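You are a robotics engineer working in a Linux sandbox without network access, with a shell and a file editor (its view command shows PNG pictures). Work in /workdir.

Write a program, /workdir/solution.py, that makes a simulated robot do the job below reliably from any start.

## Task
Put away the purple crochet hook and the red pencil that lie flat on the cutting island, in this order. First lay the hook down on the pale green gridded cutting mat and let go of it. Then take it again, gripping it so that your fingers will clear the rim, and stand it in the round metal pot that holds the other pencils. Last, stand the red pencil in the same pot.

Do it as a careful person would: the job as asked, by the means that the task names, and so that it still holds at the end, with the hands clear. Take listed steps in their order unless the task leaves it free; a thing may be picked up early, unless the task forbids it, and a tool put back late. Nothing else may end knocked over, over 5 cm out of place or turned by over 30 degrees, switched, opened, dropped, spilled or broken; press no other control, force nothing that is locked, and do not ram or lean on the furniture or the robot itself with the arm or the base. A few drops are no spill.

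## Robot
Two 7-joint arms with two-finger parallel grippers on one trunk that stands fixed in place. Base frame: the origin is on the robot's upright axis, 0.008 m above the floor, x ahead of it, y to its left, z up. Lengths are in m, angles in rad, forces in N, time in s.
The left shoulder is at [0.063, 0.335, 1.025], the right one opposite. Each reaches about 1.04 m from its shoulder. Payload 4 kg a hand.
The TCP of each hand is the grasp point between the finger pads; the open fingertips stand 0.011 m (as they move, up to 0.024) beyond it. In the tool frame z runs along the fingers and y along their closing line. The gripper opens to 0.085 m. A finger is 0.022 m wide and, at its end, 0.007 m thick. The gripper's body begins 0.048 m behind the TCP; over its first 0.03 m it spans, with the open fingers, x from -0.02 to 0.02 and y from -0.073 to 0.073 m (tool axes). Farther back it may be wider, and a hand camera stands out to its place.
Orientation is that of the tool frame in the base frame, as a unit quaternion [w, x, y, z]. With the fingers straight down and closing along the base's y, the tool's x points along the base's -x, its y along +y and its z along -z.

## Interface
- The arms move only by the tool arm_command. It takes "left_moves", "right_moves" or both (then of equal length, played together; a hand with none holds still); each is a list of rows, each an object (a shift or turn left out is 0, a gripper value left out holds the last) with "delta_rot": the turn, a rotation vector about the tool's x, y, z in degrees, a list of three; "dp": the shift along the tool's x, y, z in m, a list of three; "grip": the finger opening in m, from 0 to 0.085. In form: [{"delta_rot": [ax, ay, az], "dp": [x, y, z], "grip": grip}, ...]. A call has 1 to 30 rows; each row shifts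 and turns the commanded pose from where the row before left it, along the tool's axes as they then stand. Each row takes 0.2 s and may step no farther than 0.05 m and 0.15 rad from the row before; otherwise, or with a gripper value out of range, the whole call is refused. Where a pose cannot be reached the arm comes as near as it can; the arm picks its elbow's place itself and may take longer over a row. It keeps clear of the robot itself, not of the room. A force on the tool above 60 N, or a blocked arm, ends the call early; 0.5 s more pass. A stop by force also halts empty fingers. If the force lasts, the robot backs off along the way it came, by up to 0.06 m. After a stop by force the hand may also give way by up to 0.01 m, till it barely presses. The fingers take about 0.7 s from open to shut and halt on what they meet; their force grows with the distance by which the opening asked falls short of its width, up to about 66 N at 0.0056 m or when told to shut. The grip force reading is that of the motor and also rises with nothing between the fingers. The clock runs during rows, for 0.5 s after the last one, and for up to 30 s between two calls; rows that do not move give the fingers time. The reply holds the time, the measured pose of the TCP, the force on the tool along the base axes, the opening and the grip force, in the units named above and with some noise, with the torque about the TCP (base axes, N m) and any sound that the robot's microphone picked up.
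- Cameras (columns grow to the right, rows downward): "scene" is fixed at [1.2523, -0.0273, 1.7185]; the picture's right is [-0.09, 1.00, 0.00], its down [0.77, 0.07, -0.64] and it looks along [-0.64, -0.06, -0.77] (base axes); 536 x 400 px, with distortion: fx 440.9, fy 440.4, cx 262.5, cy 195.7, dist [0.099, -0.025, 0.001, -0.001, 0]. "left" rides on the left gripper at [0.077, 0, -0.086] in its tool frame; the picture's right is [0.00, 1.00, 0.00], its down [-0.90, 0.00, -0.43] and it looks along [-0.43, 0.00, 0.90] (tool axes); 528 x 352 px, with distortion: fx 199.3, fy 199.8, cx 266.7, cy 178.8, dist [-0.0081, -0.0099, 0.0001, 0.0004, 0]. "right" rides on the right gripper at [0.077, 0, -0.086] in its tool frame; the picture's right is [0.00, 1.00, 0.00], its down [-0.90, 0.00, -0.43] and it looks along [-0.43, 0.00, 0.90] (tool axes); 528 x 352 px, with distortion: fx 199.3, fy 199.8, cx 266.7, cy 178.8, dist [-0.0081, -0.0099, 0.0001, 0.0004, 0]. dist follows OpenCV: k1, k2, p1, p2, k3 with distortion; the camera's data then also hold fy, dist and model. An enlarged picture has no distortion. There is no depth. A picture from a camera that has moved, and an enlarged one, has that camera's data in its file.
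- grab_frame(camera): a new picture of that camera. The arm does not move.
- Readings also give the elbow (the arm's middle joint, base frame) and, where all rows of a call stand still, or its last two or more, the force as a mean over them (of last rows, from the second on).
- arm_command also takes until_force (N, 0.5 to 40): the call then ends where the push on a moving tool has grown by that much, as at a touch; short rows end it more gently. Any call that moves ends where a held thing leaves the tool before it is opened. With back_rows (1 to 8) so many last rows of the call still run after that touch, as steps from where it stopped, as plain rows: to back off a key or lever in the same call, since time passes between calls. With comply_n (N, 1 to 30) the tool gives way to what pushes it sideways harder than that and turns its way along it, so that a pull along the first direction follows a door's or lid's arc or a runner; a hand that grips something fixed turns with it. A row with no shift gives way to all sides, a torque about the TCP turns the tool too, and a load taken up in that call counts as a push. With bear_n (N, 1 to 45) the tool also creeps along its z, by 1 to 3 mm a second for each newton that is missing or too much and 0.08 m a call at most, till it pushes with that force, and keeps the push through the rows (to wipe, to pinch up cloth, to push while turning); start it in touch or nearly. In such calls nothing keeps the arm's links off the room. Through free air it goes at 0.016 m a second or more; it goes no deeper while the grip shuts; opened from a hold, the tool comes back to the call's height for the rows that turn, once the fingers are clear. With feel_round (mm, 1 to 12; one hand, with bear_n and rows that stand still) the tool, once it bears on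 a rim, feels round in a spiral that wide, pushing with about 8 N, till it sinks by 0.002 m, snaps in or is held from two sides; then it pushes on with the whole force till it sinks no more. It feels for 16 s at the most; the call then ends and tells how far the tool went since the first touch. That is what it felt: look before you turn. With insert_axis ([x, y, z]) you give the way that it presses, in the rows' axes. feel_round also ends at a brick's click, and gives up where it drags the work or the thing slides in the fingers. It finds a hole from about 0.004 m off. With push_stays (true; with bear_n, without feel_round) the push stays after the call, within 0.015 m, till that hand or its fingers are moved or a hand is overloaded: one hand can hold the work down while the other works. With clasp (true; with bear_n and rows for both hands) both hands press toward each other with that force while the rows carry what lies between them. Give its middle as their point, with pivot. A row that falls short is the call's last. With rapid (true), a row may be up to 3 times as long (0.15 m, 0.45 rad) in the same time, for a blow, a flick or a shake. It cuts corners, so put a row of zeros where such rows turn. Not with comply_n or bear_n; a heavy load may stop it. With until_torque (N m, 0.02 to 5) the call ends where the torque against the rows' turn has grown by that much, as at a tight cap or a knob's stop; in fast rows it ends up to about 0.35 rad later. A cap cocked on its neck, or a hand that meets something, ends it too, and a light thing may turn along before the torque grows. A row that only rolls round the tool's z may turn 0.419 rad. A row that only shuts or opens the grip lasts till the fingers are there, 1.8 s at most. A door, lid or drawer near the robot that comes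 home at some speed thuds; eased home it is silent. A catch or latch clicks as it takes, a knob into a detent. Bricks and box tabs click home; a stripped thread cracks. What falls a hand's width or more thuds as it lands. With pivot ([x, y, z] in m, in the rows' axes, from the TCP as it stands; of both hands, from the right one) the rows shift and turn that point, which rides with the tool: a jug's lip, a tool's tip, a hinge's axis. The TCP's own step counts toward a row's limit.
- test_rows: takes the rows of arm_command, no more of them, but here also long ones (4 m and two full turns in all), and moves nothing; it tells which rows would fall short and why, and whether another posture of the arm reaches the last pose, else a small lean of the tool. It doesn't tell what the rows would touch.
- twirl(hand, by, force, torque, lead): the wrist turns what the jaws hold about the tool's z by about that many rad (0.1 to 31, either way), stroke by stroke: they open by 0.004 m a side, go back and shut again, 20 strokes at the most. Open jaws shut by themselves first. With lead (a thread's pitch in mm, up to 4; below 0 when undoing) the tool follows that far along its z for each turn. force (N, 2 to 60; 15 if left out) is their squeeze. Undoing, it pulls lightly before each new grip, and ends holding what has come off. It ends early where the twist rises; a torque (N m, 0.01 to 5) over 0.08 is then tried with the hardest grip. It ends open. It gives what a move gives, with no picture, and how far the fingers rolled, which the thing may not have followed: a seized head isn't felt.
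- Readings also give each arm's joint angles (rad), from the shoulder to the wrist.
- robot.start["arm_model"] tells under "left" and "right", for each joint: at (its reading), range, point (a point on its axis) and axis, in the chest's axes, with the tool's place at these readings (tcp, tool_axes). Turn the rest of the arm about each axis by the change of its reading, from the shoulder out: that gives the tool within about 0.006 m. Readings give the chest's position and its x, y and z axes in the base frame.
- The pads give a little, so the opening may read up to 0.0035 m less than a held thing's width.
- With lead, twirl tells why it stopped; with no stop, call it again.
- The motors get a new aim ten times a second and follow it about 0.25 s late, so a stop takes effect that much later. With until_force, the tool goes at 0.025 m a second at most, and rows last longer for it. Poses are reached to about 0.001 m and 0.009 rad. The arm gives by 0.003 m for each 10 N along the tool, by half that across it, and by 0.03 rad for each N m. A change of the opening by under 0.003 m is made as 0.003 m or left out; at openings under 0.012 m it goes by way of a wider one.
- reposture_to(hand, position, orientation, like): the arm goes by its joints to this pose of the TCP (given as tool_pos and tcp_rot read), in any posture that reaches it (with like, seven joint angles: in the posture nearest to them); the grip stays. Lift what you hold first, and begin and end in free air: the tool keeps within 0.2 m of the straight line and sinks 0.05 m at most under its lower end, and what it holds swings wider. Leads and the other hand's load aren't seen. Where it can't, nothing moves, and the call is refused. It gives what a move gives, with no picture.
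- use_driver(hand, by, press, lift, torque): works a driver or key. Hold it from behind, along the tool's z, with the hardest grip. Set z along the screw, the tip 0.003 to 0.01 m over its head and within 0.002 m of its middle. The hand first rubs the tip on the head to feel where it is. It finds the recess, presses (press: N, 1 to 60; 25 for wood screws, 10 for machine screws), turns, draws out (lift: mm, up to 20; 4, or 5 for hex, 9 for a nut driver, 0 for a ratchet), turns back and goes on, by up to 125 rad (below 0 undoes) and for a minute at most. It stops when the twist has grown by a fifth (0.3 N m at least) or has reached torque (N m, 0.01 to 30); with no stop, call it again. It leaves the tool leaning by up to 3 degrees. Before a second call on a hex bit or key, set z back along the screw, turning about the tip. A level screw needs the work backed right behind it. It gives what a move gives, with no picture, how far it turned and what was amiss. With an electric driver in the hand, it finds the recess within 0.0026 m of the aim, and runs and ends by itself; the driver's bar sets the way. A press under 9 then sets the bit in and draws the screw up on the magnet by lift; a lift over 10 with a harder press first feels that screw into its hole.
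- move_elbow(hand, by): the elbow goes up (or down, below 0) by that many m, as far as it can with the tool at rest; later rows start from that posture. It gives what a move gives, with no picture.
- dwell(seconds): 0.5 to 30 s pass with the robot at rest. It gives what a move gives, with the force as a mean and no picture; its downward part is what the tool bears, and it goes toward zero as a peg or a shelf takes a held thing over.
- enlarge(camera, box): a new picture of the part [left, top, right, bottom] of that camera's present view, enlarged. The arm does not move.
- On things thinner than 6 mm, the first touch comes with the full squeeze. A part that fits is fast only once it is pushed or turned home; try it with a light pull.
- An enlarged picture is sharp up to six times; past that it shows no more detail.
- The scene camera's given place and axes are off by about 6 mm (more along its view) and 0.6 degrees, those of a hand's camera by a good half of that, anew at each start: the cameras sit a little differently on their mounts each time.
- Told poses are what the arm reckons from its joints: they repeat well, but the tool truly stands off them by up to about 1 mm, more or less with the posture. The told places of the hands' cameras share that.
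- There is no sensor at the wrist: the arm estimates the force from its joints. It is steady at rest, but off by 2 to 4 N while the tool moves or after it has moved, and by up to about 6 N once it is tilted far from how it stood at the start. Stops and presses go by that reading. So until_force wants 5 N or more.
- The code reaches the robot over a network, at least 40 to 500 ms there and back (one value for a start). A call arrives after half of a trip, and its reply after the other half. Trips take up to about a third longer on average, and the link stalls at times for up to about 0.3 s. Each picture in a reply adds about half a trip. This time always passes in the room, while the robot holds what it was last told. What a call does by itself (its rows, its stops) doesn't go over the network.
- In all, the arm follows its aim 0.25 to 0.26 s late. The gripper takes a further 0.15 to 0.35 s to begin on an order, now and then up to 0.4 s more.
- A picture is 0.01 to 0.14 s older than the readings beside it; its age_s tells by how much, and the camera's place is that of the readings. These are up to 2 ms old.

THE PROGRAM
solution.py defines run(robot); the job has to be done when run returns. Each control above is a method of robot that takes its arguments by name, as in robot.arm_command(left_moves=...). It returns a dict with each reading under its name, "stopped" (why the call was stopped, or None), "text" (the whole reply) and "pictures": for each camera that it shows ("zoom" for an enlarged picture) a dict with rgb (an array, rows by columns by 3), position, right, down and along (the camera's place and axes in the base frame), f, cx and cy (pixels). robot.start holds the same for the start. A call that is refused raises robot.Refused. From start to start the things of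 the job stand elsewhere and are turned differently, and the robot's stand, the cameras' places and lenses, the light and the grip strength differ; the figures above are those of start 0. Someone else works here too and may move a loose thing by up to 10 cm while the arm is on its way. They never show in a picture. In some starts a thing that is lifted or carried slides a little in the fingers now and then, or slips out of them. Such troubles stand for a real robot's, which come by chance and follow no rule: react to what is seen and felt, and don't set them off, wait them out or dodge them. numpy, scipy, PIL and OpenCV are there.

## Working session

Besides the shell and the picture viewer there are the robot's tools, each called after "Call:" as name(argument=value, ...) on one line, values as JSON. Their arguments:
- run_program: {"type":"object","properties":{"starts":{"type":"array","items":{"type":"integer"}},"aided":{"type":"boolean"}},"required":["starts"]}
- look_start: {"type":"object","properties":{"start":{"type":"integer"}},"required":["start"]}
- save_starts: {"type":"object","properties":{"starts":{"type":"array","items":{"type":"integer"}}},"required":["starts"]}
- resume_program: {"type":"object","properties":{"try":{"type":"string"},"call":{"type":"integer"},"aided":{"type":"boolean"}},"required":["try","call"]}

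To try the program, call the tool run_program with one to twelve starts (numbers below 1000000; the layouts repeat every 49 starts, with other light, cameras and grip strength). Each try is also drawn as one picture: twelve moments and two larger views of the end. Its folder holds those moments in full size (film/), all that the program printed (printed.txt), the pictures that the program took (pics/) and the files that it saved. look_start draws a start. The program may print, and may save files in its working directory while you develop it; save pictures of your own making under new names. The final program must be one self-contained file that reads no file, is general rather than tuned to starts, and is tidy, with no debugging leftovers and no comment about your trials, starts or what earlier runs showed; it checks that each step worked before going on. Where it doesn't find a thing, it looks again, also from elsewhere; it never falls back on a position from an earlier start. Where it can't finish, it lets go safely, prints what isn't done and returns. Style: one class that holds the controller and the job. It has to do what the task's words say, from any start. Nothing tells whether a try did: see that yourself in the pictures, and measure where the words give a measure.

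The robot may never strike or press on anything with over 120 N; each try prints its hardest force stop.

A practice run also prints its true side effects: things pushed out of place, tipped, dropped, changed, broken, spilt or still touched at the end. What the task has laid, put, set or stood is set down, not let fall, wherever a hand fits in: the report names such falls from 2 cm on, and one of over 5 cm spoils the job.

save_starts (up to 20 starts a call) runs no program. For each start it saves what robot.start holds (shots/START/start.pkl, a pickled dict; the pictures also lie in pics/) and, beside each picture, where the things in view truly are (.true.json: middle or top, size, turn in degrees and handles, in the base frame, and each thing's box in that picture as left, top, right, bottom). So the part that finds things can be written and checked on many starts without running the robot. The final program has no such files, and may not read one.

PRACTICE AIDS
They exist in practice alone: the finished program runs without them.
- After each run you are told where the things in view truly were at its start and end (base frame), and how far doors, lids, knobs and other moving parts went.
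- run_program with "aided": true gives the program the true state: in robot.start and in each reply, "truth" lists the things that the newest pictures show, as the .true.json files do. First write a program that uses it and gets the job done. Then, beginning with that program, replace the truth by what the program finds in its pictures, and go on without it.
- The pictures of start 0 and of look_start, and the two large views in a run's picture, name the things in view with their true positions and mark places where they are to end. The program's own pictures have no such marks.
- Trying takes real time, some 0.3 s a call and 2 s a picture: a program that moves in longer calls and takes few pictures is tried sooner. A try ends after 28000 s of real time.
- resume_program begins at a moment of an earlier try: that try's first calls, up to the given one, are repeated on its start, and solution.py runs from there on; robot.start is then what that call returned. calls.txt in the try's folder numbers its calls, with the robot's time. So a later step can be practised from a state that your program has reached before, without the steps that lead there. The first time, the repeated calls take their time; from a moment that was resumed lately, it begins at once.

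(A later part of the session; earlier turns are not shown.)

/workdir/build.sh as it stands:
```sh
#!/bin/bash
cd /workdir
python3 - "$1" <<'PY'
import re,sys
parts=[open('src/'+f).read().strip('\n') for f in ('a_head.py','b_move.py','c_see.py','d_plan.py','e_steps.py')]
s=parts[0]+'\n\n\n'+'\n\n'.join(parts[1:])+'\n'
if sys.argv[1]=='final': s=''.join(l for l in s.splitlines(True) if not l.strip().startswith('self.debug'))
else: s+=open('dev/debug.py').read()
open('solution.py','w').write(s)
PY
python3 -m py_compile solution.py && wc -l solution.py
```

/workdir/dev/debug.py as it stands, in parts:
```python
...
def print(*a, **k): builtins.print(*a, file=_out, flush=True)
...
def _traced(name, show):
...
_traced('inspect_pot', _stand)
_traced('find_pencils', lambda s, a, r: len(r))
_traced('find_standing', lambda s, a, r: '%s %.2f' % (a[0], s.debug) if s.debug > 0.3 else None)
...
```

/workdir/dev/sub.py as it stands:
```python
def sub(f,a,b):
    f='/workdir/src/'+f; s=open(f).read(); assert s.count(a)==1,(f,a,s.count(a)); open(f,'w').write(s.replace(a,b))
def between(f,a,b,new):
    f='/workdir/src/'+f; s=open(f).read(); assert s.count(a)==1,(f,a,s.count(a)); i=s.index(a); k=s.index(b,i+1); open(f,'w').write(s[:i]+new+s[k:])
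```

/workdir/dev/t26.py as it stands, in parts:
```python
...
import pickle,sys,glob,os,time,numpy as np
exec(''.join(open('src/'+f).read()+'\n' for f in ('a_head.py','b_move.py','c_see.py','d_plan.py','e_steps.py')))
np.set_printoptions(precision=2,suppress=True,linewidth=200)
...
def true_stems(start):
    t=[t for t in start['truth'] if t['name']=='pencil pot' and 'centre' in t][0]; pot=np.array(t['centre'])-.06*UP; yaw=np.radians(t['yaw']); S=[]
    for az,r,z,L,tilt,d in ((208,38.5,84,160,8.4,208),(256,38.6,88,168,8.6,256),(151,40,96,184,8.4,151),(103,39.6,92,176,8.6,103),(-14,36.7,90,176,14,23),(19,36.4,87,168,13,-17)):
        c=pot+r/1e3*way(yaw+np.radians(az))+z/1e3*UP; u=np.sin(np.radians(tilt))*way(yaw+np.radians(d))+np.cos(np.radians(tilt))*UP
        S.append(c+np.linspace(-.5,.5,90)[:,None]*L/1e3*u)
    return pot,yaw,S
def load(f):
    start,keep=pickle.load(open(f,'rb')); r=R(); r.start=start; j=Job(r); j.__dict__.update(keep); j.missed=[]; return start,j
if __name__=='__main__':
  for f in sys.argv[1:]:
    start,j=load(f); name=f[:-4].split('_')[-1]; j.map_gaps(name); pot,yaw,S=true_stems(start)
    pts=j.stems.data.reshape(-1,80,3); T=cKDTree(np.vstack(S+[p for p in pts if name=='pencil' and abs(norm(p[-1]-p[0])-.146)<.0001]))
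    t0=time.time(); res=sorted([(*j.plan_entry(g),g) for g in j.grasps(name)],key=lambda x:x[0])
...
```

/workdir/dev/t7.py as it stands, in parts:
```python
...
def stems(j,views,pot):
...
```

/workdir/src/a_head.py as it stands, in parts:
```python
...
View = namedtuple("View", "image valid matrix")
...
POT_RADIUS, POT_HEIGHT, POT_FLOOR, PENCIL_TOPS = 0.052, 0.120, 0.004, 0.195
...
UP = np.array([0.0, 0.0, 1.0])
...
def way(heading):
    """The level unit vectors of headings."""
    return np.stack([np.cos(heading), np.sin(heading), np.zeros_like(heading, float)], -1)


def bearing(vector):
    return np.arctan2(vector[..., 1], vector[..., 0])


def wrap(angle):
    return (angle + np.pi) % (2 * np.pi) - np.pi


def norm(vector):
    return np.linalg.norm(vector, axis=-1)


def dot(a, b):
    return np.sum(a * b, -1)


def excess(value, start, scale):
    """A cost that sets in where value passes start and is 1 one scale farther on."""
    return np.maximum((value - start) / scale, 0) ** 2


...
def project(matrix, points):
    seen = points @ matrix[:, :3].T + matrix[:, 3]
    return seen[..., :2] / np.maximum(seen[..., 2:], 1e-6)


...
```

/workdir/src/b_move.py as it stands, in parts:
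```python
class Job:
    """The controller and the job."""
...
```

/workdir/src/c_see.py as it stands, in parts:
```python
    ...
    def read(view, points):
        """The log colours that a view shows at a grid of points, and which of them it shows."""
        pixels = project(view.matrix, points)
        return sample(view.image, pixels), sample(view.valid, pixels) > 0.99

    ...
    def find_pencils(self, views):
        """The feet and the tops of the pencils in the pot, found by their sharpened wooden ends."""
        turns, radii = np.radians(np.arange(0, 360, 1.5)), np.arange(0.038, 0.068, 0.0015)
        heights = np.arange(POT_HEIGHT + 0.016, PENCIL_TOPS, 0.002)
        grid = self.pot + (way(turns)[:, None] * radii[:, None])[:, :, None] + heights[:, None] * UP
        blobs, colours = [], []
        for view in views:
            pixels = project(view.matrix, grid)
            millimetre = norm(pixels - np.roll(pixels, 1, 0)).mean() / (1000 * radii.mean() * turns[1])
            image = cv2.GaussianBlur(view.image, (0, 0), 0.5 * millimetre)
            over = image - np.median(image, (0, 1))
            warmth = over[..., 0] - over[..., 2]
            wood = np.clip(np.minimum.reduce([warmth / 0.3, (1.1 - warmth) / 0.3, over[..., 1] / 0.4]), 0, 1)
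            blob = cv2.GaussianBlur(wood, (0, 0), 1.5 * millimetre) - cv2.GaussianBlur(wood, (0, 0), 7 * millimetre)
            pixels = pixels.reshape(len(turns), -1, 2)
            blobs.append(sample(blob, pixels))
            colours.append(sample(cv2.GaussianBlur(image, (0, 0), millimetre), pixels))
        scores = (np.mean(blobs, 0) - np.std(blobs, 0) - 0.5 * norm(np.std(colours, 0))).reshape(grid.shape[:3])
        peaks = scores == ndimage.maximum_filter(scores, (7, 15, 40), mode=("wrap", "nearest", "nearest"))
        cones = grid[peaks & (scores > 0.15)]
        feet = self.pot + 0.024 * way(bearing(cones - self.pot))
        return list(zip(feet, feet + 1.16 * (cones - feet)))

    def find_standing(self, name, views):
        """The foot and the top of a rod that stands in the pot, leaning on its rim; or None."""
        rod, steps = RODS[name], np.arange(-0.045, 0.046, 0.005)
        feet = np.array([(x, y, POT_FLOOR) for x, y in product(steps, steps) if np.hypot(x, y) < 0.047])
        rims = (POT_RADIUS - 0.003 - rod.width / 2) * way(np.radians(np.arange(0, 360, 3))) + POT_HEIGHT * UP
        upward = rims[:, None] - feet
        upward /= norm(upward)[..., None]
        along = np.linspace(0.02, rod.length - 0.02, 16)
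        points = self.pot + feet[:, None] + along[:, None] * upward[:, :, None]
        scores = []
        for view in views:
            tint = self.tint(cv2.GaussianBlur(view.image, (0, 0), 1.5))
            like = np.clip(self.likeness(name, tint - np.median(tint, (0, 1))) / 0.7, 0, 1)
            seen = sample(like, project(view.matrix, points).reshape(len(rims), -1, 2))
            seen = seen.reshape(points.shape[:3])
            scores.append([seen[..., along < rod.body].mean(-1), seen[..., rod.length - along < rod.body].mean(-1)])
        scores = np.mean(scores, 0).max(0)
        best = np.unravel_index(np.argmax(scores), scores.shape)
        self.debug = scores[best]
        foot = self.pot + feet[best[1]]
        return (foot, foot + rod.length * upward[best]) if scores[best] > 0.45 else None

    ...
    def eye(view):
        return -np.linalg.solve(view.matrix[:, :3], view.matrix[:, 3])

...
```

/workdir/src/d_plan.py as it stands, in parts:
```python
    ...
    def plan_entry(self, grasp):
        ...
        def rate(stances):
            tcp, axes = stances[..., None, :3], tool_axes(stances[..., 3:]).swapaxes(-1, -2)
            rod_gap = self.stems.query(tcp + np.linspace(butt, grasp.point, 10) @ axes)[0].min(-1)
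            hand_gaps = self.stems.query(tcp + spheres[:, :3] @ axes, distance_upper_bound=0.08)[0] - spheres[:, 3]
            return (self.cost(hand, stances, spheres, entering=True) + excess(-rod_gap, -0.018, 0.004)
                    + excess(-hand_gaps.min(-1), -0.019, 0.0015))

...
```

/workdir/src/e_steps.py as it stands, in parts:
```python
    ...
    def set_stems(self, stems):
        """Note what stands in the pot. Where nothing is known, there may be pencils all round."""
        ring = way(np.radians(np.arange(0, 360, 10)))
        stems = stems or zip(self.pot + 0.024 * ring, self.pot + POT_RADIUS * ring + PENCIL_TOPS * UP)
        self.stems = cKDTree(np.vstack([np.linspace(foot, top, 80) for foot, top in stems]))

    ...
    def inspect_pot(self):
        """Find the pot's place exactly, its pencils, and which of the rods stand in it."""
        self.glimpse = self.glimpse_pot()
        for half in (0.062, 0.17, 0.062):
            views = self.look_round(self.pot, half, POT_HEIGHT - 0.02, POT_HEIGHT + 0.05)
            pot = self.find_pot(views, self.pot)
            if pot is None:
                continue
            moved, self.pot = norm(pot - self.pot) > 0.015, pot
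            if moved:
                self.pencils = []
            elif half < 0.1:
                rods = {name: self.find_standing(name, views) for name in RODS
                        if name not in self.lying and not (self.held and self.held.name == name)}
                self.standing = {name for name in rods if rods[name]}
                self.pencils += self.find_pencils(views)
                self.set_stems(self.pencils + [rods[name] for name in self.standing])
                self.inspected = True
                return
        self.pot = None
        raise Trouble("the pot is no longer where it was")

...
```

```bash
cd /workdir && python3 - <<'EOF'
import sys; sys.path.insert(0,'dev')
from sub import *
sub('c_see.py','''        cones = grid[peaks & (scores > 0.15)]
''','''        self.debug = grid[peaks], scores[peaks]
        cones = grid[peaks & (scores > 0.15)]
''')
EOF
cat > dev/t28.py <<'EOF'
import sys,pickle,os,numpy as np
sys.path.insert(0,'dev')
from t26 import *
def get(f):
    views,p,truth=pickle.load(open(f,'rb')); j=Job.__new__(Job); j.pot=p; j.top=p[2]
    return j,[View(a.astype(np.float32),b.astype(np.float32),m) for a,b,m in views],true_stems(truth)
if __name__=='__main__':
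  for f in sys.argv[1:]:
    j,views,(pot,yaw,S)=get(f); st=j.find_pencils(views); P,sc=j.debug; used=np.zeros(len(P),bool); o=[]
    for s in S:
        near=cKDTree(s[-20:]).query(P)[0]<.006; used|=near; o.append(sc[near].max(initial=0))
    fp=np.argmax(np.where(used,-1,sc)); c=P[fp]-pot
    print(f[10:-4].replace('start',''),np.array(o),'min %.2f'%min(*o[:4],max(o[4:])),'false %.2f az %d r %d z %d'%(sc[fp],np.degrees(wrap(bearing(c)-yaw)),1000*norm(c[:2]),1000*c[2]))
EOF
export OMP_NUM_THREADS=1 OPENBLAS_NUM_THREADS=1; ls /tmp/insp/*.pkl | xargs -P 2 -n 50 python3 dev/t28.py > /tmp/o1; awk '{for(i=1;i<=NF;i++) if($i=="min") print $(i+1), $0}' /tmp/o1 | sort -n | head -16; echo;  awk '{for(i=1;i<=NF;i++) if($i=="false") print $(i+1), $0}' /tmp/o1 | sort -rn | head -8
```

```text
0.00 026_64_1 [0.38 0.   0.   0.63 0.64 0.36] min 0.00 false 0.70 az 143 r 50 z 170
0.11 031_108_0 [0.39 0.11 0.64 0.6  0.67 0.46] min 0.11 false 0.00 az 165 r 61 z 193
0.15 031_108_1 [0.41 0.15 0.63 0.59 0.67 0.46] min 0.15 false 0.00 az 165 r 61 z 189
0.19 026_65_0 [0.19 0.48 0.29 0.35 0.37 0.43] min 0.19 false -0.03 az 74 r 67 z 172
0.22 029_76_0 [0.22 0.48 0.24 0.26 0.29 0.44] min 0.22 false 0.07 az -128 r 48 z 136
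0.22 029_76_1 [0.26 0.53 0.22 0.23 0.29 0.45] min 0.22 false -0.03 az -127 r 47 z 136
0.27 026_64_0 [0.43 0.27 0.69 0.59 0.61 0.45] min 0.27 false 0.07 az -69 r 55 z 136
0.37 029_72_1 [0.57 0.37 0.61 0.51 0.66 0.39] min 0.37 false 0.01 az -46 r 47 z 135
0.38 029_61_0 [0.67 0.48 0.47 0.38 0.66 0.4 ] min 0.38 false -0.03 az 117 r 57 z 136
0.38 029_72_0 [0.58 0.38 0.61 0.52 0.65 0.41] min 0.38 false 0.02 az -45 r 47 z 135
0.39 029_67_0 [0.62 0.39 0.63 0.53 0.6  0.43] min 0.39 false -0.02 az -43 r 48 z 136
0.39 029_74_0 [0.39 0.4  0.46 0.46 0.49 0.4 ] min 0.39 false 0.01 az -129 r 49 z 135
0.39 031_109_0 [0.65 0.39 0.71 0.65 0.62 0.4 ] min 0.39 false 0.08 az -57 r 46 z 136
0.40 021_18_1 [0.66 0.4  0.62 0.54 0.6  0.49] min 0.40 false -0.03 az -177 r 54 z 188
0.40 026_54_0 [0.56 0.4  0.53 0.54 0.59 0.32] min 0.40 false -0.02 az -52 r 48 z 137
0.40 026_60_0 [0.6  0.4  0.7  0.63 0.61 0.38] min 0.40 false 0.08 az -57 r 49 z 136

0.70 026_64_1 [0.38 0.   0.   0.63 0.64 0.36] min 0.00 false 0.70 az 143 r 50 z 170
0.13 026_60_1 [0.54 0.43 0.64 0.57 0.67 0.37] min 0.43 false 0.13 az -58 r 50 z 136
0.13 022_55_0 [0.59 0.57 0.65 0.59 0.62 0.52] min 0.57 false 0.13 az -12 r 52 z 193
0.12 031_109_1 [0.65 0.45 0.73 0.67 0.67 0.44] min 0.45 false 0.12 az -57 r 46 z 136
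0.11 021_22_1 [0.51 0.5  0.52 0.52 0.6  0.44] min 0.50 false 0.11 az -14 r 52 z 192
0.11 021_22_0 [0.55 0.53 0.59 0.57 0.6  0.47] min 0.53 false 0.11 az -14 r 52 z 192
0.10 022_55_1 [0.6  0.57 0.63 0.58 0.63 0.52] min 0.57 false 0.10 az -10 r 52 z 193
0.08 031_109_0 [0.65 0.39 0.71 0.65 0.62 0.4 ] min 0.39 false 0.08 az -57 r 46 z 136
```

```bash
cd /workdir && python3 - <<'EOF'
import sys; sys.path.insert(0,'dev')
from t28 import *
rows=[]
for f in ('031_start108_0','026_start65_0','029_start76_0'):
    j,views,(pot,yaw,S)=get('/tmp/insp/%s.pkl'%f); row=[]
    for v in views:
        im=np.clip(np.exp(v.image)-8,0,255).astype(np.uint8).copy()
        for k,s in enumerate(S):
            for p in project(v.matrix,s[[0,30,60,-1]]): cv2.circle(im,tuple(int(x) for x in p),2,(0,255,0),-1)
        row.append(cv2.resize(im,(390,370)))
    rows.append(np.hstack(row))
cv2.imwrite('view/insp.png',np.vstack(rows)[...,::-1])
EOF
```

```text
(no output)
```

View /workdir/view/insp.png

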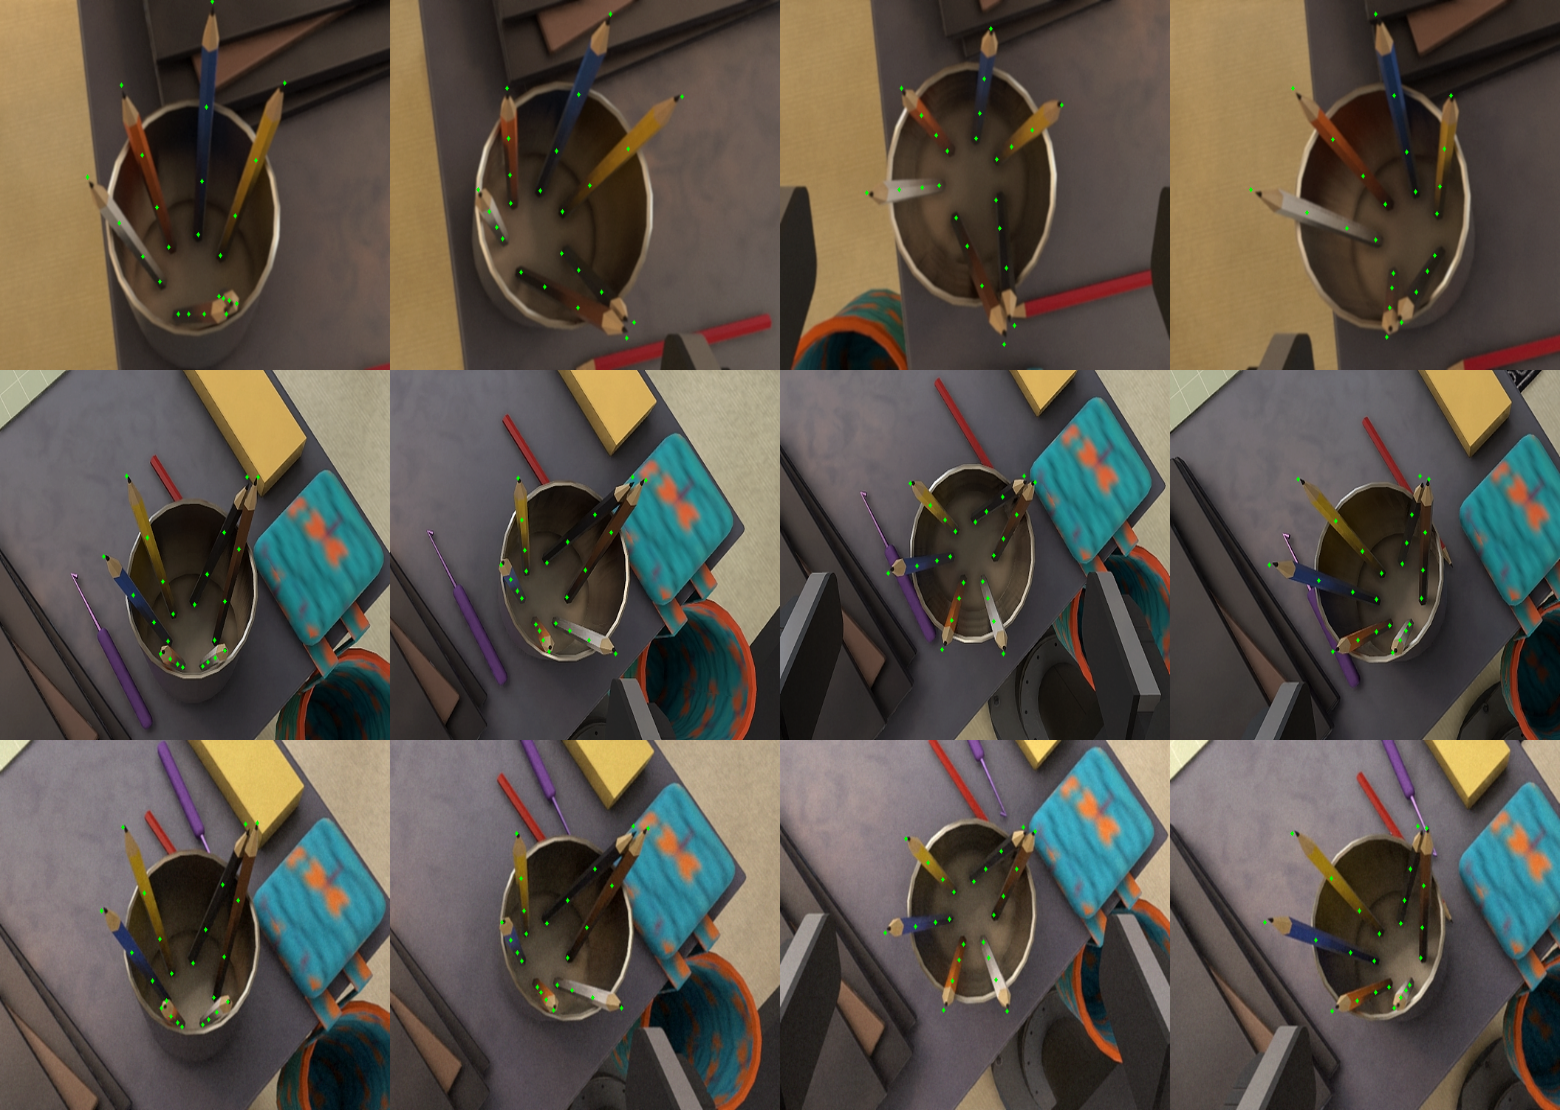

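```bash
cd /workdir && python3 - <<'EOF'
import sys; sys.path.insert(0,'dev')
from sub import *
sub('c_see.py','''    def find_standing(self, name, views):''','''    def find_shafts(self, views):
        """The feet and the rough tops of all that leans in the pot, found as lines unlike both their sides."""
        turns, skews = np.radians(np.arange(0, 360, 2)), np.radians(np.arange(-48, 49, 8))
        feet = self.pot + 0.025 * way(turns[:, None] + skews)
        rises = self.pot + (POT_RADIUS - 0.0085) * way(turns[:, None]) + POT_HEIGHT * UP - feet
        points = feet[:, :, None] + np.linspace(0.2, 1.15, 16)[:, None] * rises[:, :, None]
        scores = 0
        for view in views:
            across = np.cross(rises[:, :, None], points - self.eye(view))
            across /= norm(across)[..., None]
            view = view._replace(image=cv2.GaussianBlur(view.image, (0, 0), 1.5))
            left, inner_left, inner_right, right = (
                self.read(view, (points + aside * across).reshape(len(turns), -1, 3))[0].reshape(points.shape)
                for aside in (-0.0075, -0.0015, 0.0015, 0.0075))
            ridge = np.minimum(dot(inner_left - left, inner_left - right), dot(inner_right - left, inner_right - right))
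            scores = scores + np.sqrt(np.clip(ridge, 0, 0.25)).mean(-1) / len(views)
        skew, scores = scores.argmax(1), scores.max(1)
        peaks = np.flatnonzero(scores == ndimage.maximum_filter1d(scores, 13, mode="wrap"))
        self.debug = feet[peaks, skew[peaks]], rises[peaks, skew[peaks]], scores[peaks]
        found = peaks[scores[peaks] > 0.2]
        return list(zip(feet[found, skew[found]], (feet + 1.35 * rises)[found, skew[found]]))

    def find_standing(self, name, views):''')
EOF
cat > dev/t29.py <<'EOF'
import sys
sys.path.insert(0,'dev')
from t28 import *
for f in sys.argv[1:]:
    j,views,(pot,yaw,S)=get(f); st=j.find_shafts(views); F,Rr,sc=j.debug; used=np.zeros(len(F),bool); o=[]; e=[]
    for s in S:
        T=cKDTree(s); d=T.query(F+.8*Rr)[0]; k=np.argmin(d); ok=d[k]<.006; used[k]|=ok; o.append(sc[k]*ok); e.append(ok*1000*max(T.query(F[k]+.1*Rr[k])[0],T.query(F[k]+1.3*Rr[k])[0]))
    fp=np.argmax(np.where(used,-1,sc)); c=F[fp]+Rr[fp]-pot
    print(f[10:-4].replace('start',''),np.array(o),np.array(e).round(),'min %.2f'%min(o),'false %.2f az %d'%(sc[fp],np.degrees(wrap(bearing(c)-yaw))))
EOF
export OMP_NUM_THREADS=1 OPENBLAS_NUM_THREADS=1; ls /tmp/insp/*_0.pkl | xargs -P 2 -n 25 python3 dev/t29.py > /tmp/o1; awk '{for(i=1;i<=NF;i++) if($i=="min") print $(i+1), $0}' /tmp/o1 | sort -n | awk 'NR<10||NR%6==0'; echo;  awk '{for(i=1;i<=NF;i++) if($i=="false") print $(i+1), $0}' /tmp/o1 | sort -rn | head -4; grep 108 /tmp/o1
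```

```text
0.00 021_21_0 [0.43 0.36 0.41 0.4  0.38 0.  ] [1. 3. 5. 3. 3. 0.] min 0.00 false 0.21 az -54
0.00 021_29_0 [0.36 0.45 0.43 0.4  0.   0.32] [3. 2. 3. 3. 0. 4.] min 0.00 false 0.32 az -15
0.00 021_51_0 [0.4  0.42 0.4  0.41 0.3  0.  ] [3. 3. 2. 2. 4. 0.] min 0.00 false 0.30 az -87
0.00 021_68_0 [0.43 0.38 0.45 0.4  0.   0.42] [3. 7. 3. 5. 0. 4.] min 0.00 false 0.36 az -4
0.00 022_49_0 [0.46 0.4  0.44 0.41 0.37 0.  ] [4. 2. 2. 5. 3. 0.] min 0.00 false 0.27 az 25
0.00 022_54_0 [0.41 0.33 0.41 0.45 0.37 0.  ] [3. 3. 3. 2. 4. 0.] min 0.00 false 0.45 az 100
0.00 022_57_0 [0.38 0.41 0.4  0.42 0.31 0.  ] [3. 1. 3. 2. 5. 0.] min 0.00 false 0.28 az -82
0.00 026_60_0 [0.43 0.38 0.4  0.41 0.39 0.  ] [3. 2. 3. 2. 4. 0.] min 0.00 false 0.27 az -82
0.00 026_61_0 [0.4  0.33 0.4  0.45 0.36 0.  ] [2. 3. 3. 2. 3. 0.] min 0.00 false 0.23 az -73
0.00 029_66_0 [0.44 0.39 0.39 0.44 0.34 0.  ] [2. 4. 2. 3. 4. 0.] min 0.00 false 0.44 az 104
0.26 022_120_0 [0.36 0.31 0.38 0.42 0.34 0.26] [ 5. 13.  4.  3.  6.  2.] min 0.26 false 0.42 az 101
0.29 026_71_0 [0.36 0.33 0.38 0.41 0.38 0.29] [2. 4. 2. 2. 5. 4.] min 0.29 false 0.19 az -62
0.31 022_59_0 [0.41 0.33 0.41 0.45 0.32 0.31] [1. 1. 4. 3. 3. 2.] min 0.31 false 0.18 az -62
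0.32 029_69_0 [0.43 0.35 0.43 0.43 0.35 0.32] [1. 2. 3. 3. 4. 3.] min 0.32 false 0.19 az -61
0.34 022_52_0 [0.43 0.37 0.44 0.46 0.41 0.34] [2. 3. 5. 2. 4. 5.] min 0.34 false 0.26 az -87
0.36 026_62_0 [0.46 0.39 0.44 0.44 0.39 0.36] [3. 2. 4. 3. 6. 3.] min 0.36 false 0.19 az -55

0.45 022_54_0 [0.41 0.33 0.41 0.45 0.37 0.  ] [3. 3. 3. 2. 4. 0.] min 0.00 false 0.45 az 100
0.44 029_66_0 [0.44 0.39 0.39 0.44 0.34 0.  ] [2. 4. 2. 3. 4. 0.] min 0.00 false 0.44 az 104
0.43 029_78_0 [0.43 0.42 0.43 0.44 0.37 0.35] [2. 4. 2. 3. 2. 4.] min 0.35 false 0.43 az -154
0.42 026_68_0 [0.42 0.37 0.44 0.4  0.   0.43] [2. 6. 2. 2. 0. 4.] min 0.00 false 0.42 az -153
031_108_0 [0.42 0.38 0.44 0.4  0.34 0.33] [ 2.  2.  2.  3. 10.  4.] min 0.33 false 0.20 az -60
```

```bash
cd /workdir && python3 - <<'EOF'
import sys; sys.path.insert(0,'dev')
from sub import *
between('c_see.py','''    def find_shafts(self, views):''','''    def find_standing(self, name, views):''','''    def find_shafts(self, views):
        """The feet and the rough tops of the pencils in the pot, found as lines unlike both their sides."""
        turns, skews = np.radians(np.arange(0, 360, 2))[:, None], np.radians(np.arange(-16, 17, 2))
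        feet = self.pot + 0.025 * way(turns + 2 * skews)
        rises = self.pot + (POT_RADIUS - 0.0085) * way(turns - skews) + POT_HEIGHT * UP - feet
        points = feet[:, :, None] + np.linspace(0.2, 1.15, 16)[:, None] * rises[:, :, None]
        ridges, colours = [], []
        for view in views:
            across = np.cross(rises[:, :, None], points - self.eye(view))
            across /= norm(across)[..., None]
            view = view._replace(image=cv2.GaussianBlur(view.image, (0, 0), 1.5))
            left, *inner, right = (self.read(view, (points + aside * across).reshape(-1, 16, 3))[0]
                                   for aside in (-0.0075, -0.0015, 0.0015, 0.0075))
            ridges.append(np.sqrt(np.clip(dot(inner - left, inner - right).min(0), 0, 0.25)))
            colours += inner
        scores = (np.mean(ridges, 0) - 0.3 * norm(np.std(colours, 0))).mean(-1).reshape(feet.shape[:2])
        found = (scores == ndimage.maximum_filter1d(scores.max(1), 13, mode="wrap")[:, None]) & (scores > 0.0)
        self.debug = feet[found], rises[found], scores[found]
        return list(zip(feet[found], (feet + 1.35 * rises)[found]))

''')
EOF
export OMP_NUM_THREADS=1 OPENBLAS_NUM_THREADS=1; ls /tmp/insp/*_0.pkl | xargs -P 2 -n 25 python3 dev/t29.py > /tmp/o1; awk '{for(i=1;i<=NF;i++) if($i=="min") print $(i+1), $0}' /tmp/o1 | sort -n | awk 'NR<10||NR%6==0'; echo;  awk '{for(i=1;i<=NF;i++) if($i=="false") print $(i+1), $0}' /tmp/o1 | sort -rn | head -6; grep 108 /tmp/o1
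```

```text
0.00 021_29_0 [0.28 0.37 0.36 0.33 0.2  0.  ] [3. 2. 4. 3. 6. 0.] min 0.00 false 0.10 az 5
0.00 021_51_0 [0.33 0.33 0.33 0.35 0.17 0.  ] [3. 7. 2. 2. 4. 0.] min 0.00 false 0.03 az 38
0.00 022_49_0 [0.37 0.28 0.36 0.33 0.26 0.  ] [4. 2. 2. 4. 3. 0.] min 0.00 false 0.10 az 25
0.06 029_70_0 [0.29 0.23 0.34 0.34 0.24 0.06] [3. 1. 3. 2. 3. 2.] min 0.06 false 0.10 az -74
0.07 022_50_0 [0.34 0.26 0.36 0.38 0.3  0.07] [3. 2. 4. 3. 4. 3.] min 0.07 false 0.07 az -76
0.07 022_57_0 [0.3  0.29 0.33 0.34 0.18 0.07] [5. 1. 3. 2. 3. 3.] min 0.07 false 0.06 az -64
0.07 026_57_0 [0.3  0.26 0.36 0.33 0.2  0.07] [4. 1. 2. 1. 3. 4.] min 0.07 false 0.33 az 101
0.07 029_61_0 [0.3  0.2  0.3  0.36 0.21 0.07] [2. 2. 4. 2. 3. 6.] min 0.07 false 0.09 az -61
0.09 021_21_0 [0.34 0.17 0.35 0.35 0.28 0.09] [1. 2. 4. 3. 4. 3.] min 0.09 false 0.09 az -68
0.10 029_66_0 [0.33 0.22 0.29 0.34 0.21 0.1 ] [2. 3. 2. 3. 5. 6.] min 0.10 false 0.15 az -93
0.13 022_55_0 [0.22 0.25 0.35 0.33 0.25 0.13] [2. 4. 1. 1. 1. 4.] min 0.13 false 0.33 az 101
0.14 026_120_0 [0.23 0.23 0.28 0.35 0.25 0.14] [2. 4. 4. 3. 4. 1.] min 0.14 false 0.09 az -62
0.16 022_52_0 [0.34 0.22 0.38 0.39 0.3  0.16] [2. 2. 4. 2. 4. 3.] min 0.16 false 0.09 az -89
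0.18 026_71_0 [0.26 0.22 0.3  0.34 0.3  0.18] [3. 5. 2. 2. 3. 3.] min 0.18 false 0.05 az -62
0.21 022_71_0 [0.26 0.24 0.3  0.35 0.32 0.21] [3. 5. 3. 2. 5. 4.] min 0.21 false 0.04 az -64
0.26 022_56_0 [0.27 0.3  0.41 0.27 0.26 0.29] [6. 2. 2. 4. 2. 2.] min 0.26 false 0.16 az -8

0.34 031_98_0 [0.34 0.27 0.37 0.37 0.25 0.13] [2. 1. 2. 1. 3. 3.] min 0.13 false 0.34 az -153
0.34 029_76_0 [0.37 0.26 0.32 0.34 0.26 0.13] [4. 3. 3. 1. 3. 3.] min 0.13 false 0.34 az 102
0.33 026_57_0 [0.3  0.26 0.36 0.33 0.2  0.07] [4. 1. 2. 1. 3. 4.] min 0.07 false 0.33 az 101
0.33 022_55_0 [0.22 0.25 0.35 0.33 0.25 0.13] [2. 4. 1. 1. 1. 4.] min 0.13 false 0.33 az 101
0.32 026_53_0 [0.32 0.3  0.35 0.34 0.23 0.14] [3. 5. 2. 3. 3. 4.] min 0.14 false 0.32 az -154
0.31 029_67_0 [0.31 0.26 0.34 0.35 0.26 0.25] [2. 6. 3. 3. 3. 3.] min 0.25 false 0.31 az -154
031_108_0 [0.35 0.3  0.37 0.34 0.24 0.1 ] [ 2.  3.  2.  3. 10.  4.] min 0.10 false 0.08 az -41
```

```bash
cd /workdir && python3 - <<'EOF'
import sys; sys.path.insert(0,'dev')
from sub import *
sub('c_see.py','& (scores > 0.0)','& (scores > 0.12)')
sub('c_see.py','''        self.debug = feet[found], rises[found], scores[found]
''','')
sub('c_see.py','''        self.debug = grid[peaks], scores[peaks]
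        cones = grid[peaks & (scores > 0.15)]''','''        cones = grid[peaks & (scores > 0.1) & (heights > heights[0])]''')
sub('e_steps.py','self.pencils += self.find_pencils(views)','self.pencils += self.find_pencils(views) + self.find_shafts(views)')
sub('d_plan.py','excess(-rod_gap, -0.018, 0.004)','excess(-rod_gap, -0.02, 0.0025)')
s=open('dev/t26.py').read()
s=s.replace("pot,yaw,S=true_stems(start)\n","""pens=[]
    for n in range(1+(name=='pencil')):
        views,p,truth=pickle.load(open('/tmp/insp/%s_%d.pkl'%('_'.join(f[10:].split('_')[:2]),n),'rb')); views=[View(a.astype(np.float32),b.astype(np.float32),m) for a,b,m in views]; pens+=j.find_pencils(views)+j.find_shafts(views)
    pot,yaw,S=true_stems(truth); j.set_stems(pens+[(p[0],p[-1]) for p in j.stems.data.reshape(-1,80,3) if name=='pencil' and abs(norm(p[-1]-p[0])-.146)<.0001])
""")
open('dev/t26.py','w').write(s)
EOF
cat > /tmp/ev.sh <<'EOF'
export OMP_NUM_THREADS=1 OPENBLAS_NUM_THREADS=1; cd /workdir; (N=2 python3 dev/t26.py /tmp/snap/*_pencil.pkl > /tmp/o1 &  N=2 python3 dev/t26.py /tmp/snap/*_hook.pkl > /tmp/o2; wait)
EOF
bash /tmp/ev.sh; cat /tmp/o2 /tmp/o1 | sed 's/_pencil/p/; s/_hook/h/; s/  */ /g' | cut -c5-
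```

```text
120h 12 | r60 c26.7 rim 6 st 8/ 8 rod 3 az -52 | r50 c28.2 rim 5 st10/11 rod 3 az -52 2.1s
53h 12 | l60 c24.1 rim 5 st11/11 rod 5 az -52 | l50 c27.4 rim 8 st 9/ 9 rod 6 az -62 2.1s
54h 12 | l60 c12.8 rim25 st11/ 9 rod 2 az -45 | l50 c14.9 rim 9 st11/11 rod 2 az -54 2.3s
57h 11 | l60 c15.4 rim25 st10/12 rod 4 az -54 | l50 c19.7 rim 9 st 9/11 rod 4 az -55 2.2s
60h 11 | r50 c25.0 rim25 st 8/ 8 rod 5 az 72 | r60 c27.2 rim 3 st11/14 rod 4 az 73 2.2s
61h 11 | l50 c17.0 rim 8 st11/11 rod 4 az -55 | l60 c18.7 rim25 st10/ 9 rod 3 az -36 2.3s
62h 13 | l60 c15.2 rim 9 st11/12 rod 2 az -58 | l50 c17.9 rim 8 st11/12 rod 2 az -58 2.4s
63h 12 | l50 c25.0 rim23 st 8/10 rod 3 az -49 | l60 c27.0 rim25 st 8/ 9 rod 5 az -69 2.3s
64h 12 | l60 c18.9 rim10 st10/11 rod 3 az -55 | l50 c20.3 rim 9 st10/11 rod 3 az -55 2.2s
65h 12 | r50 c21.4 rim25 st 9/ 7 rod 7 az 72 | l60 c24.1 rim25 st 9/11 rod 5 az -47 2.3s
68h 12 | r60 c20.3 rim25 st 9/10 rod 4 az -47 | l50 c21.1 rim 8 st10/ 7 rod 6 az 62 2.3s
71h 12 | r60 c33.4 rim24 st 8/ 4 rod 4 az -32 | r50 c51.9 rim 4 st 6/ 6 rod 6 az -62 2.2s
61h 11 | l50 c17.0 rim 8 st11/11 rod 4 az -55 | l60 c19.7 rim25 st 9/ 9 rod 3 az -36 2.2s
66h 11 | r60 c22.1 rim 3 st14/10 rod 6 az 64 | r50 c23.1 rim25 st 8/ 9 rod 8 az 75 2.3s
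67h 12 | l60 c17.9 rim10 st10/10 rod 5 az -56 | l50 c20.6 rim 9 st10/10 rod 5 az -55 2.1s
69h 12 | l60 c21.5 rim 5 st12/14 rod 2 az -50 | l50 c22.8 rim 8 st10/12 rod 3 az -60 2.1s
70h 11 | l60 c12.3 rim25 st11/11 rod 3 az -45 | r60 c16.9 rim13 st13/10 rod 1 az -24 2.2s
72h 12 | l60 c19.6 rim 6 st12/14 rod 3 az -52 | l50 c20.8 rim 9 st10/12 rod 4 az -52 2.1s
73h 12 | l60 c18.3 rim 9 st11/12 rod 2 az -58 | l50 c18.6 rim 8 st11/12 rod 2 az -58 2.2s
74h 12 | r40 c25.8 rim18 st 8/ 9 rod 6 az 58 | l60 c26.1 rim 6 st 9/11 rod 4 az -51 2.3s
75h 13 | l60 c24.3 rim 5 st10/13 rod 3 az -52 | l50 c29.1 rim 8 st 9/11 rod 4 az -62 2.4s
76h 11 | r50 c15.6 rim23 st 9/ 7 rod 5 az 55 | l60 c20.4 rim 5 st10/11 rod 4 az -54 2.3s
77h 11 | l50 c17.1 rim 9 st11/ 9 rod 3 az -52 | l60 c17.1 rim10 st11/ 9 rod 3 az -52 2.1s
78h 12 | l60 c20.8 rim 4 st13/12 rod 6 az -61 | l50 c24.6 rim 8 st 9/11 rod 6 az -50 2.1s
105h 12 | l50 c18.7 rim23 st 9/ 9 rod 4 az -54 | r60 c27.6 rim24 st 9/ 9 rod 4 az -44 2.2s
108h 11 | l50 c20.5 rim 5 st 9/11 rod 4 az 56 | r50 c21.7 rim 5 st12/11 rod 4 az 56 2.0s
109h 12 | l60 c26.2 rim25 st 9/12 rod 6 az -46 | r60 c28.9 rim 3 st13/16 rod 6 az -67 2.2s
98h 12 | l60 c14.6 rim10 st12/11 rod 4 az -54 | l50 c15.3 rim 9 st12/10 rod 4 az -54 2.1s
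120p 25 | r60 c24.1 rim29 st 9/10 rod11 az 128 | r50 c36.9 rim29 st 9/11 rod10 az 78 2.9s
53p 26 | l60 c11.7 rim 9 st11/14 rod 7 az 67 | l50 c15.4 rim 7 st13/14 rod 7 az 67 2.8s
54p 24 | l60 c22.5 rim 8 st14/12 rod 1 az -45 | r60 c23.1 rim 9 st16/20 rod 0 az -45 2.9s
57p 25 | r60 c26.2 rim10 st11/13 rod 6 az 75 | l60 c27.3 rim29 st 9/10 rod10 az 135 3.1s
60p 23 | r60 c19.2 rim10 st11/14 rod 4 az 73 | r50 c23.1 rim 7 st10/12 rod 4 az 72 3.0s
61p 23 | r60 c17.8 rim10 st12/14 rod 4 az 74 | r50 c21.8 rim 7 st11/14 rod 4 az 73 2.9s
62p 26 | l60 c17.4 rim 8 st16/18 rod 4 az -68 | l50 c21.3 rim 6 st16/18 rod 4 az -67 2.9s
63p 26 | l60 c44.9 rim28 st 8/ 8 rod 6 az 11 | l50 c49.5 rim27 st 9/ 9 rod 1 az -49 3.2s
64p 25 | l60 c18.2 rim 9 st14/19 rod 3 az -52 | l50 c22.2 rim 6 st13/20 rod 4 az -63 2.8s
65p 25 | r60 c11.1 rim10 st15/19 rod 6 az -68 | l60 c13.4 rim 8 st11/13 rod 5 az -58 2.9s
68p 26 | r60 c 9.4 rim10 st11/18 rod 6 az -68 | r50 c11.1 rim27 st11/10 rod 6 az -58 3.4s
71p 25 | r60 c32.0 rim28 st11/10 rod 8 az 148 | r50 c40.7 rim29 st 8/10 rod10 az 78 2.7s
61p 23 | r60 c26.4 rim10 st12/14 rod 1 az 74 | r50 c30.4 rim 7 st11/14 rod 1 az 73 2.7s
66p 24 | r60 c12.6 rim10 st12/16 rod 6 az -65 | l60 c17.2 rim 8 st10/15 rod 4 az -55 2.9s
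67p 26 | l60 c17.0 rim10 st14/13 rod 4 az 74 | l50 c21.2 rim 7 st13/14 rod 4 az 73 3.0s
69p 25 | l60 c16.4 rim 9 st12/14 rod 4 az 68 | l50 c20.0 rim 7 st14/14 rod 4 az 69 2.9s
70p 23 | r60 c22.1 rim 9 st11/14 rod 4 az 75 | r50 c25.4 rim29 st10/ 8 rod 5 az 165 3.1s
72p 26 | l60 c 9.9 rim 8 st14/15 rod 7 az 67 | l50 c12.9 rim 7 st13/14 rod 7 az 67 3.2s
73p 26 | l60 c16.4 rim 9 st14/13 rod 4 az 72 | l50 c20.1 rim 7 st13/13 rod 4 az 72 2.9s
74p 25 | r50 c44.5 rim 7 st11/14 rod-2 az 68 | r60 c45.9 rim 9 st11/14 rod-2 az 68 2.9s
75p 27 | l60 c 9.8 rim 9 st11/13 rod 6 az 67 | l50 c13.1 rim 7 st13/14 rod 6 az 67 3.1s
76p 26 | l60 c14.0 rim 8 st10/12 rod 5 az -54 | r60 c14.3 rim10 st12/13 rod 6 az -63 3.1s
77p 25 | l60 c16.2 rim10 st13/13 rod 4 az 77 | l50 c19.8 rim 7 st13/15 rod 4 az 67 2.7s
78p 26 | l60 c 7.6 rim 9 st14/15 rod 7 az 68 | l50 c11.2 rim 7 st14/12 rod 7 az 69 2.9s
105p 27 | l60 c20.1 rim 8 st 9/12 rod 3 az 45 | l50 c21.5 rim 7 st10/13 rod 3 az 46 3.4s
108p 24 | l60 c 7.4 rim 8 st14/16 rod 6 az 65 | l50 c10.4 rim 7 st13/15 rod 6 az 65 2.6s
109p 25 | r50 c42.9 rim29 st 7/ 6 rod 5 az-176 | r60 c46.6 rim 8 st 8/10 rod 2 az -77 3.0s
98p 24 | l60 c16.8 rim 8 st14/16 rod 4 az 65 | r60 c19.7 rim 8 st16/17 rod 3 az 55 2.6s
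```

```bash
cd /workdir && sed -i "s/^_traced('find_pencils', lambda s, a, r: len(r))/&; _traced('find_shafts', lambda s, a, r: len(r))/" dev/debug.py && cat >> dev/debug.py <<'EOF'
_traced('plan_entry', lambda s, a, r: '%s cost %.1f' % (a[0].name, r[0]) if s.held else None)
EOF
./build.sh
```

```text
1395 solution.py
```

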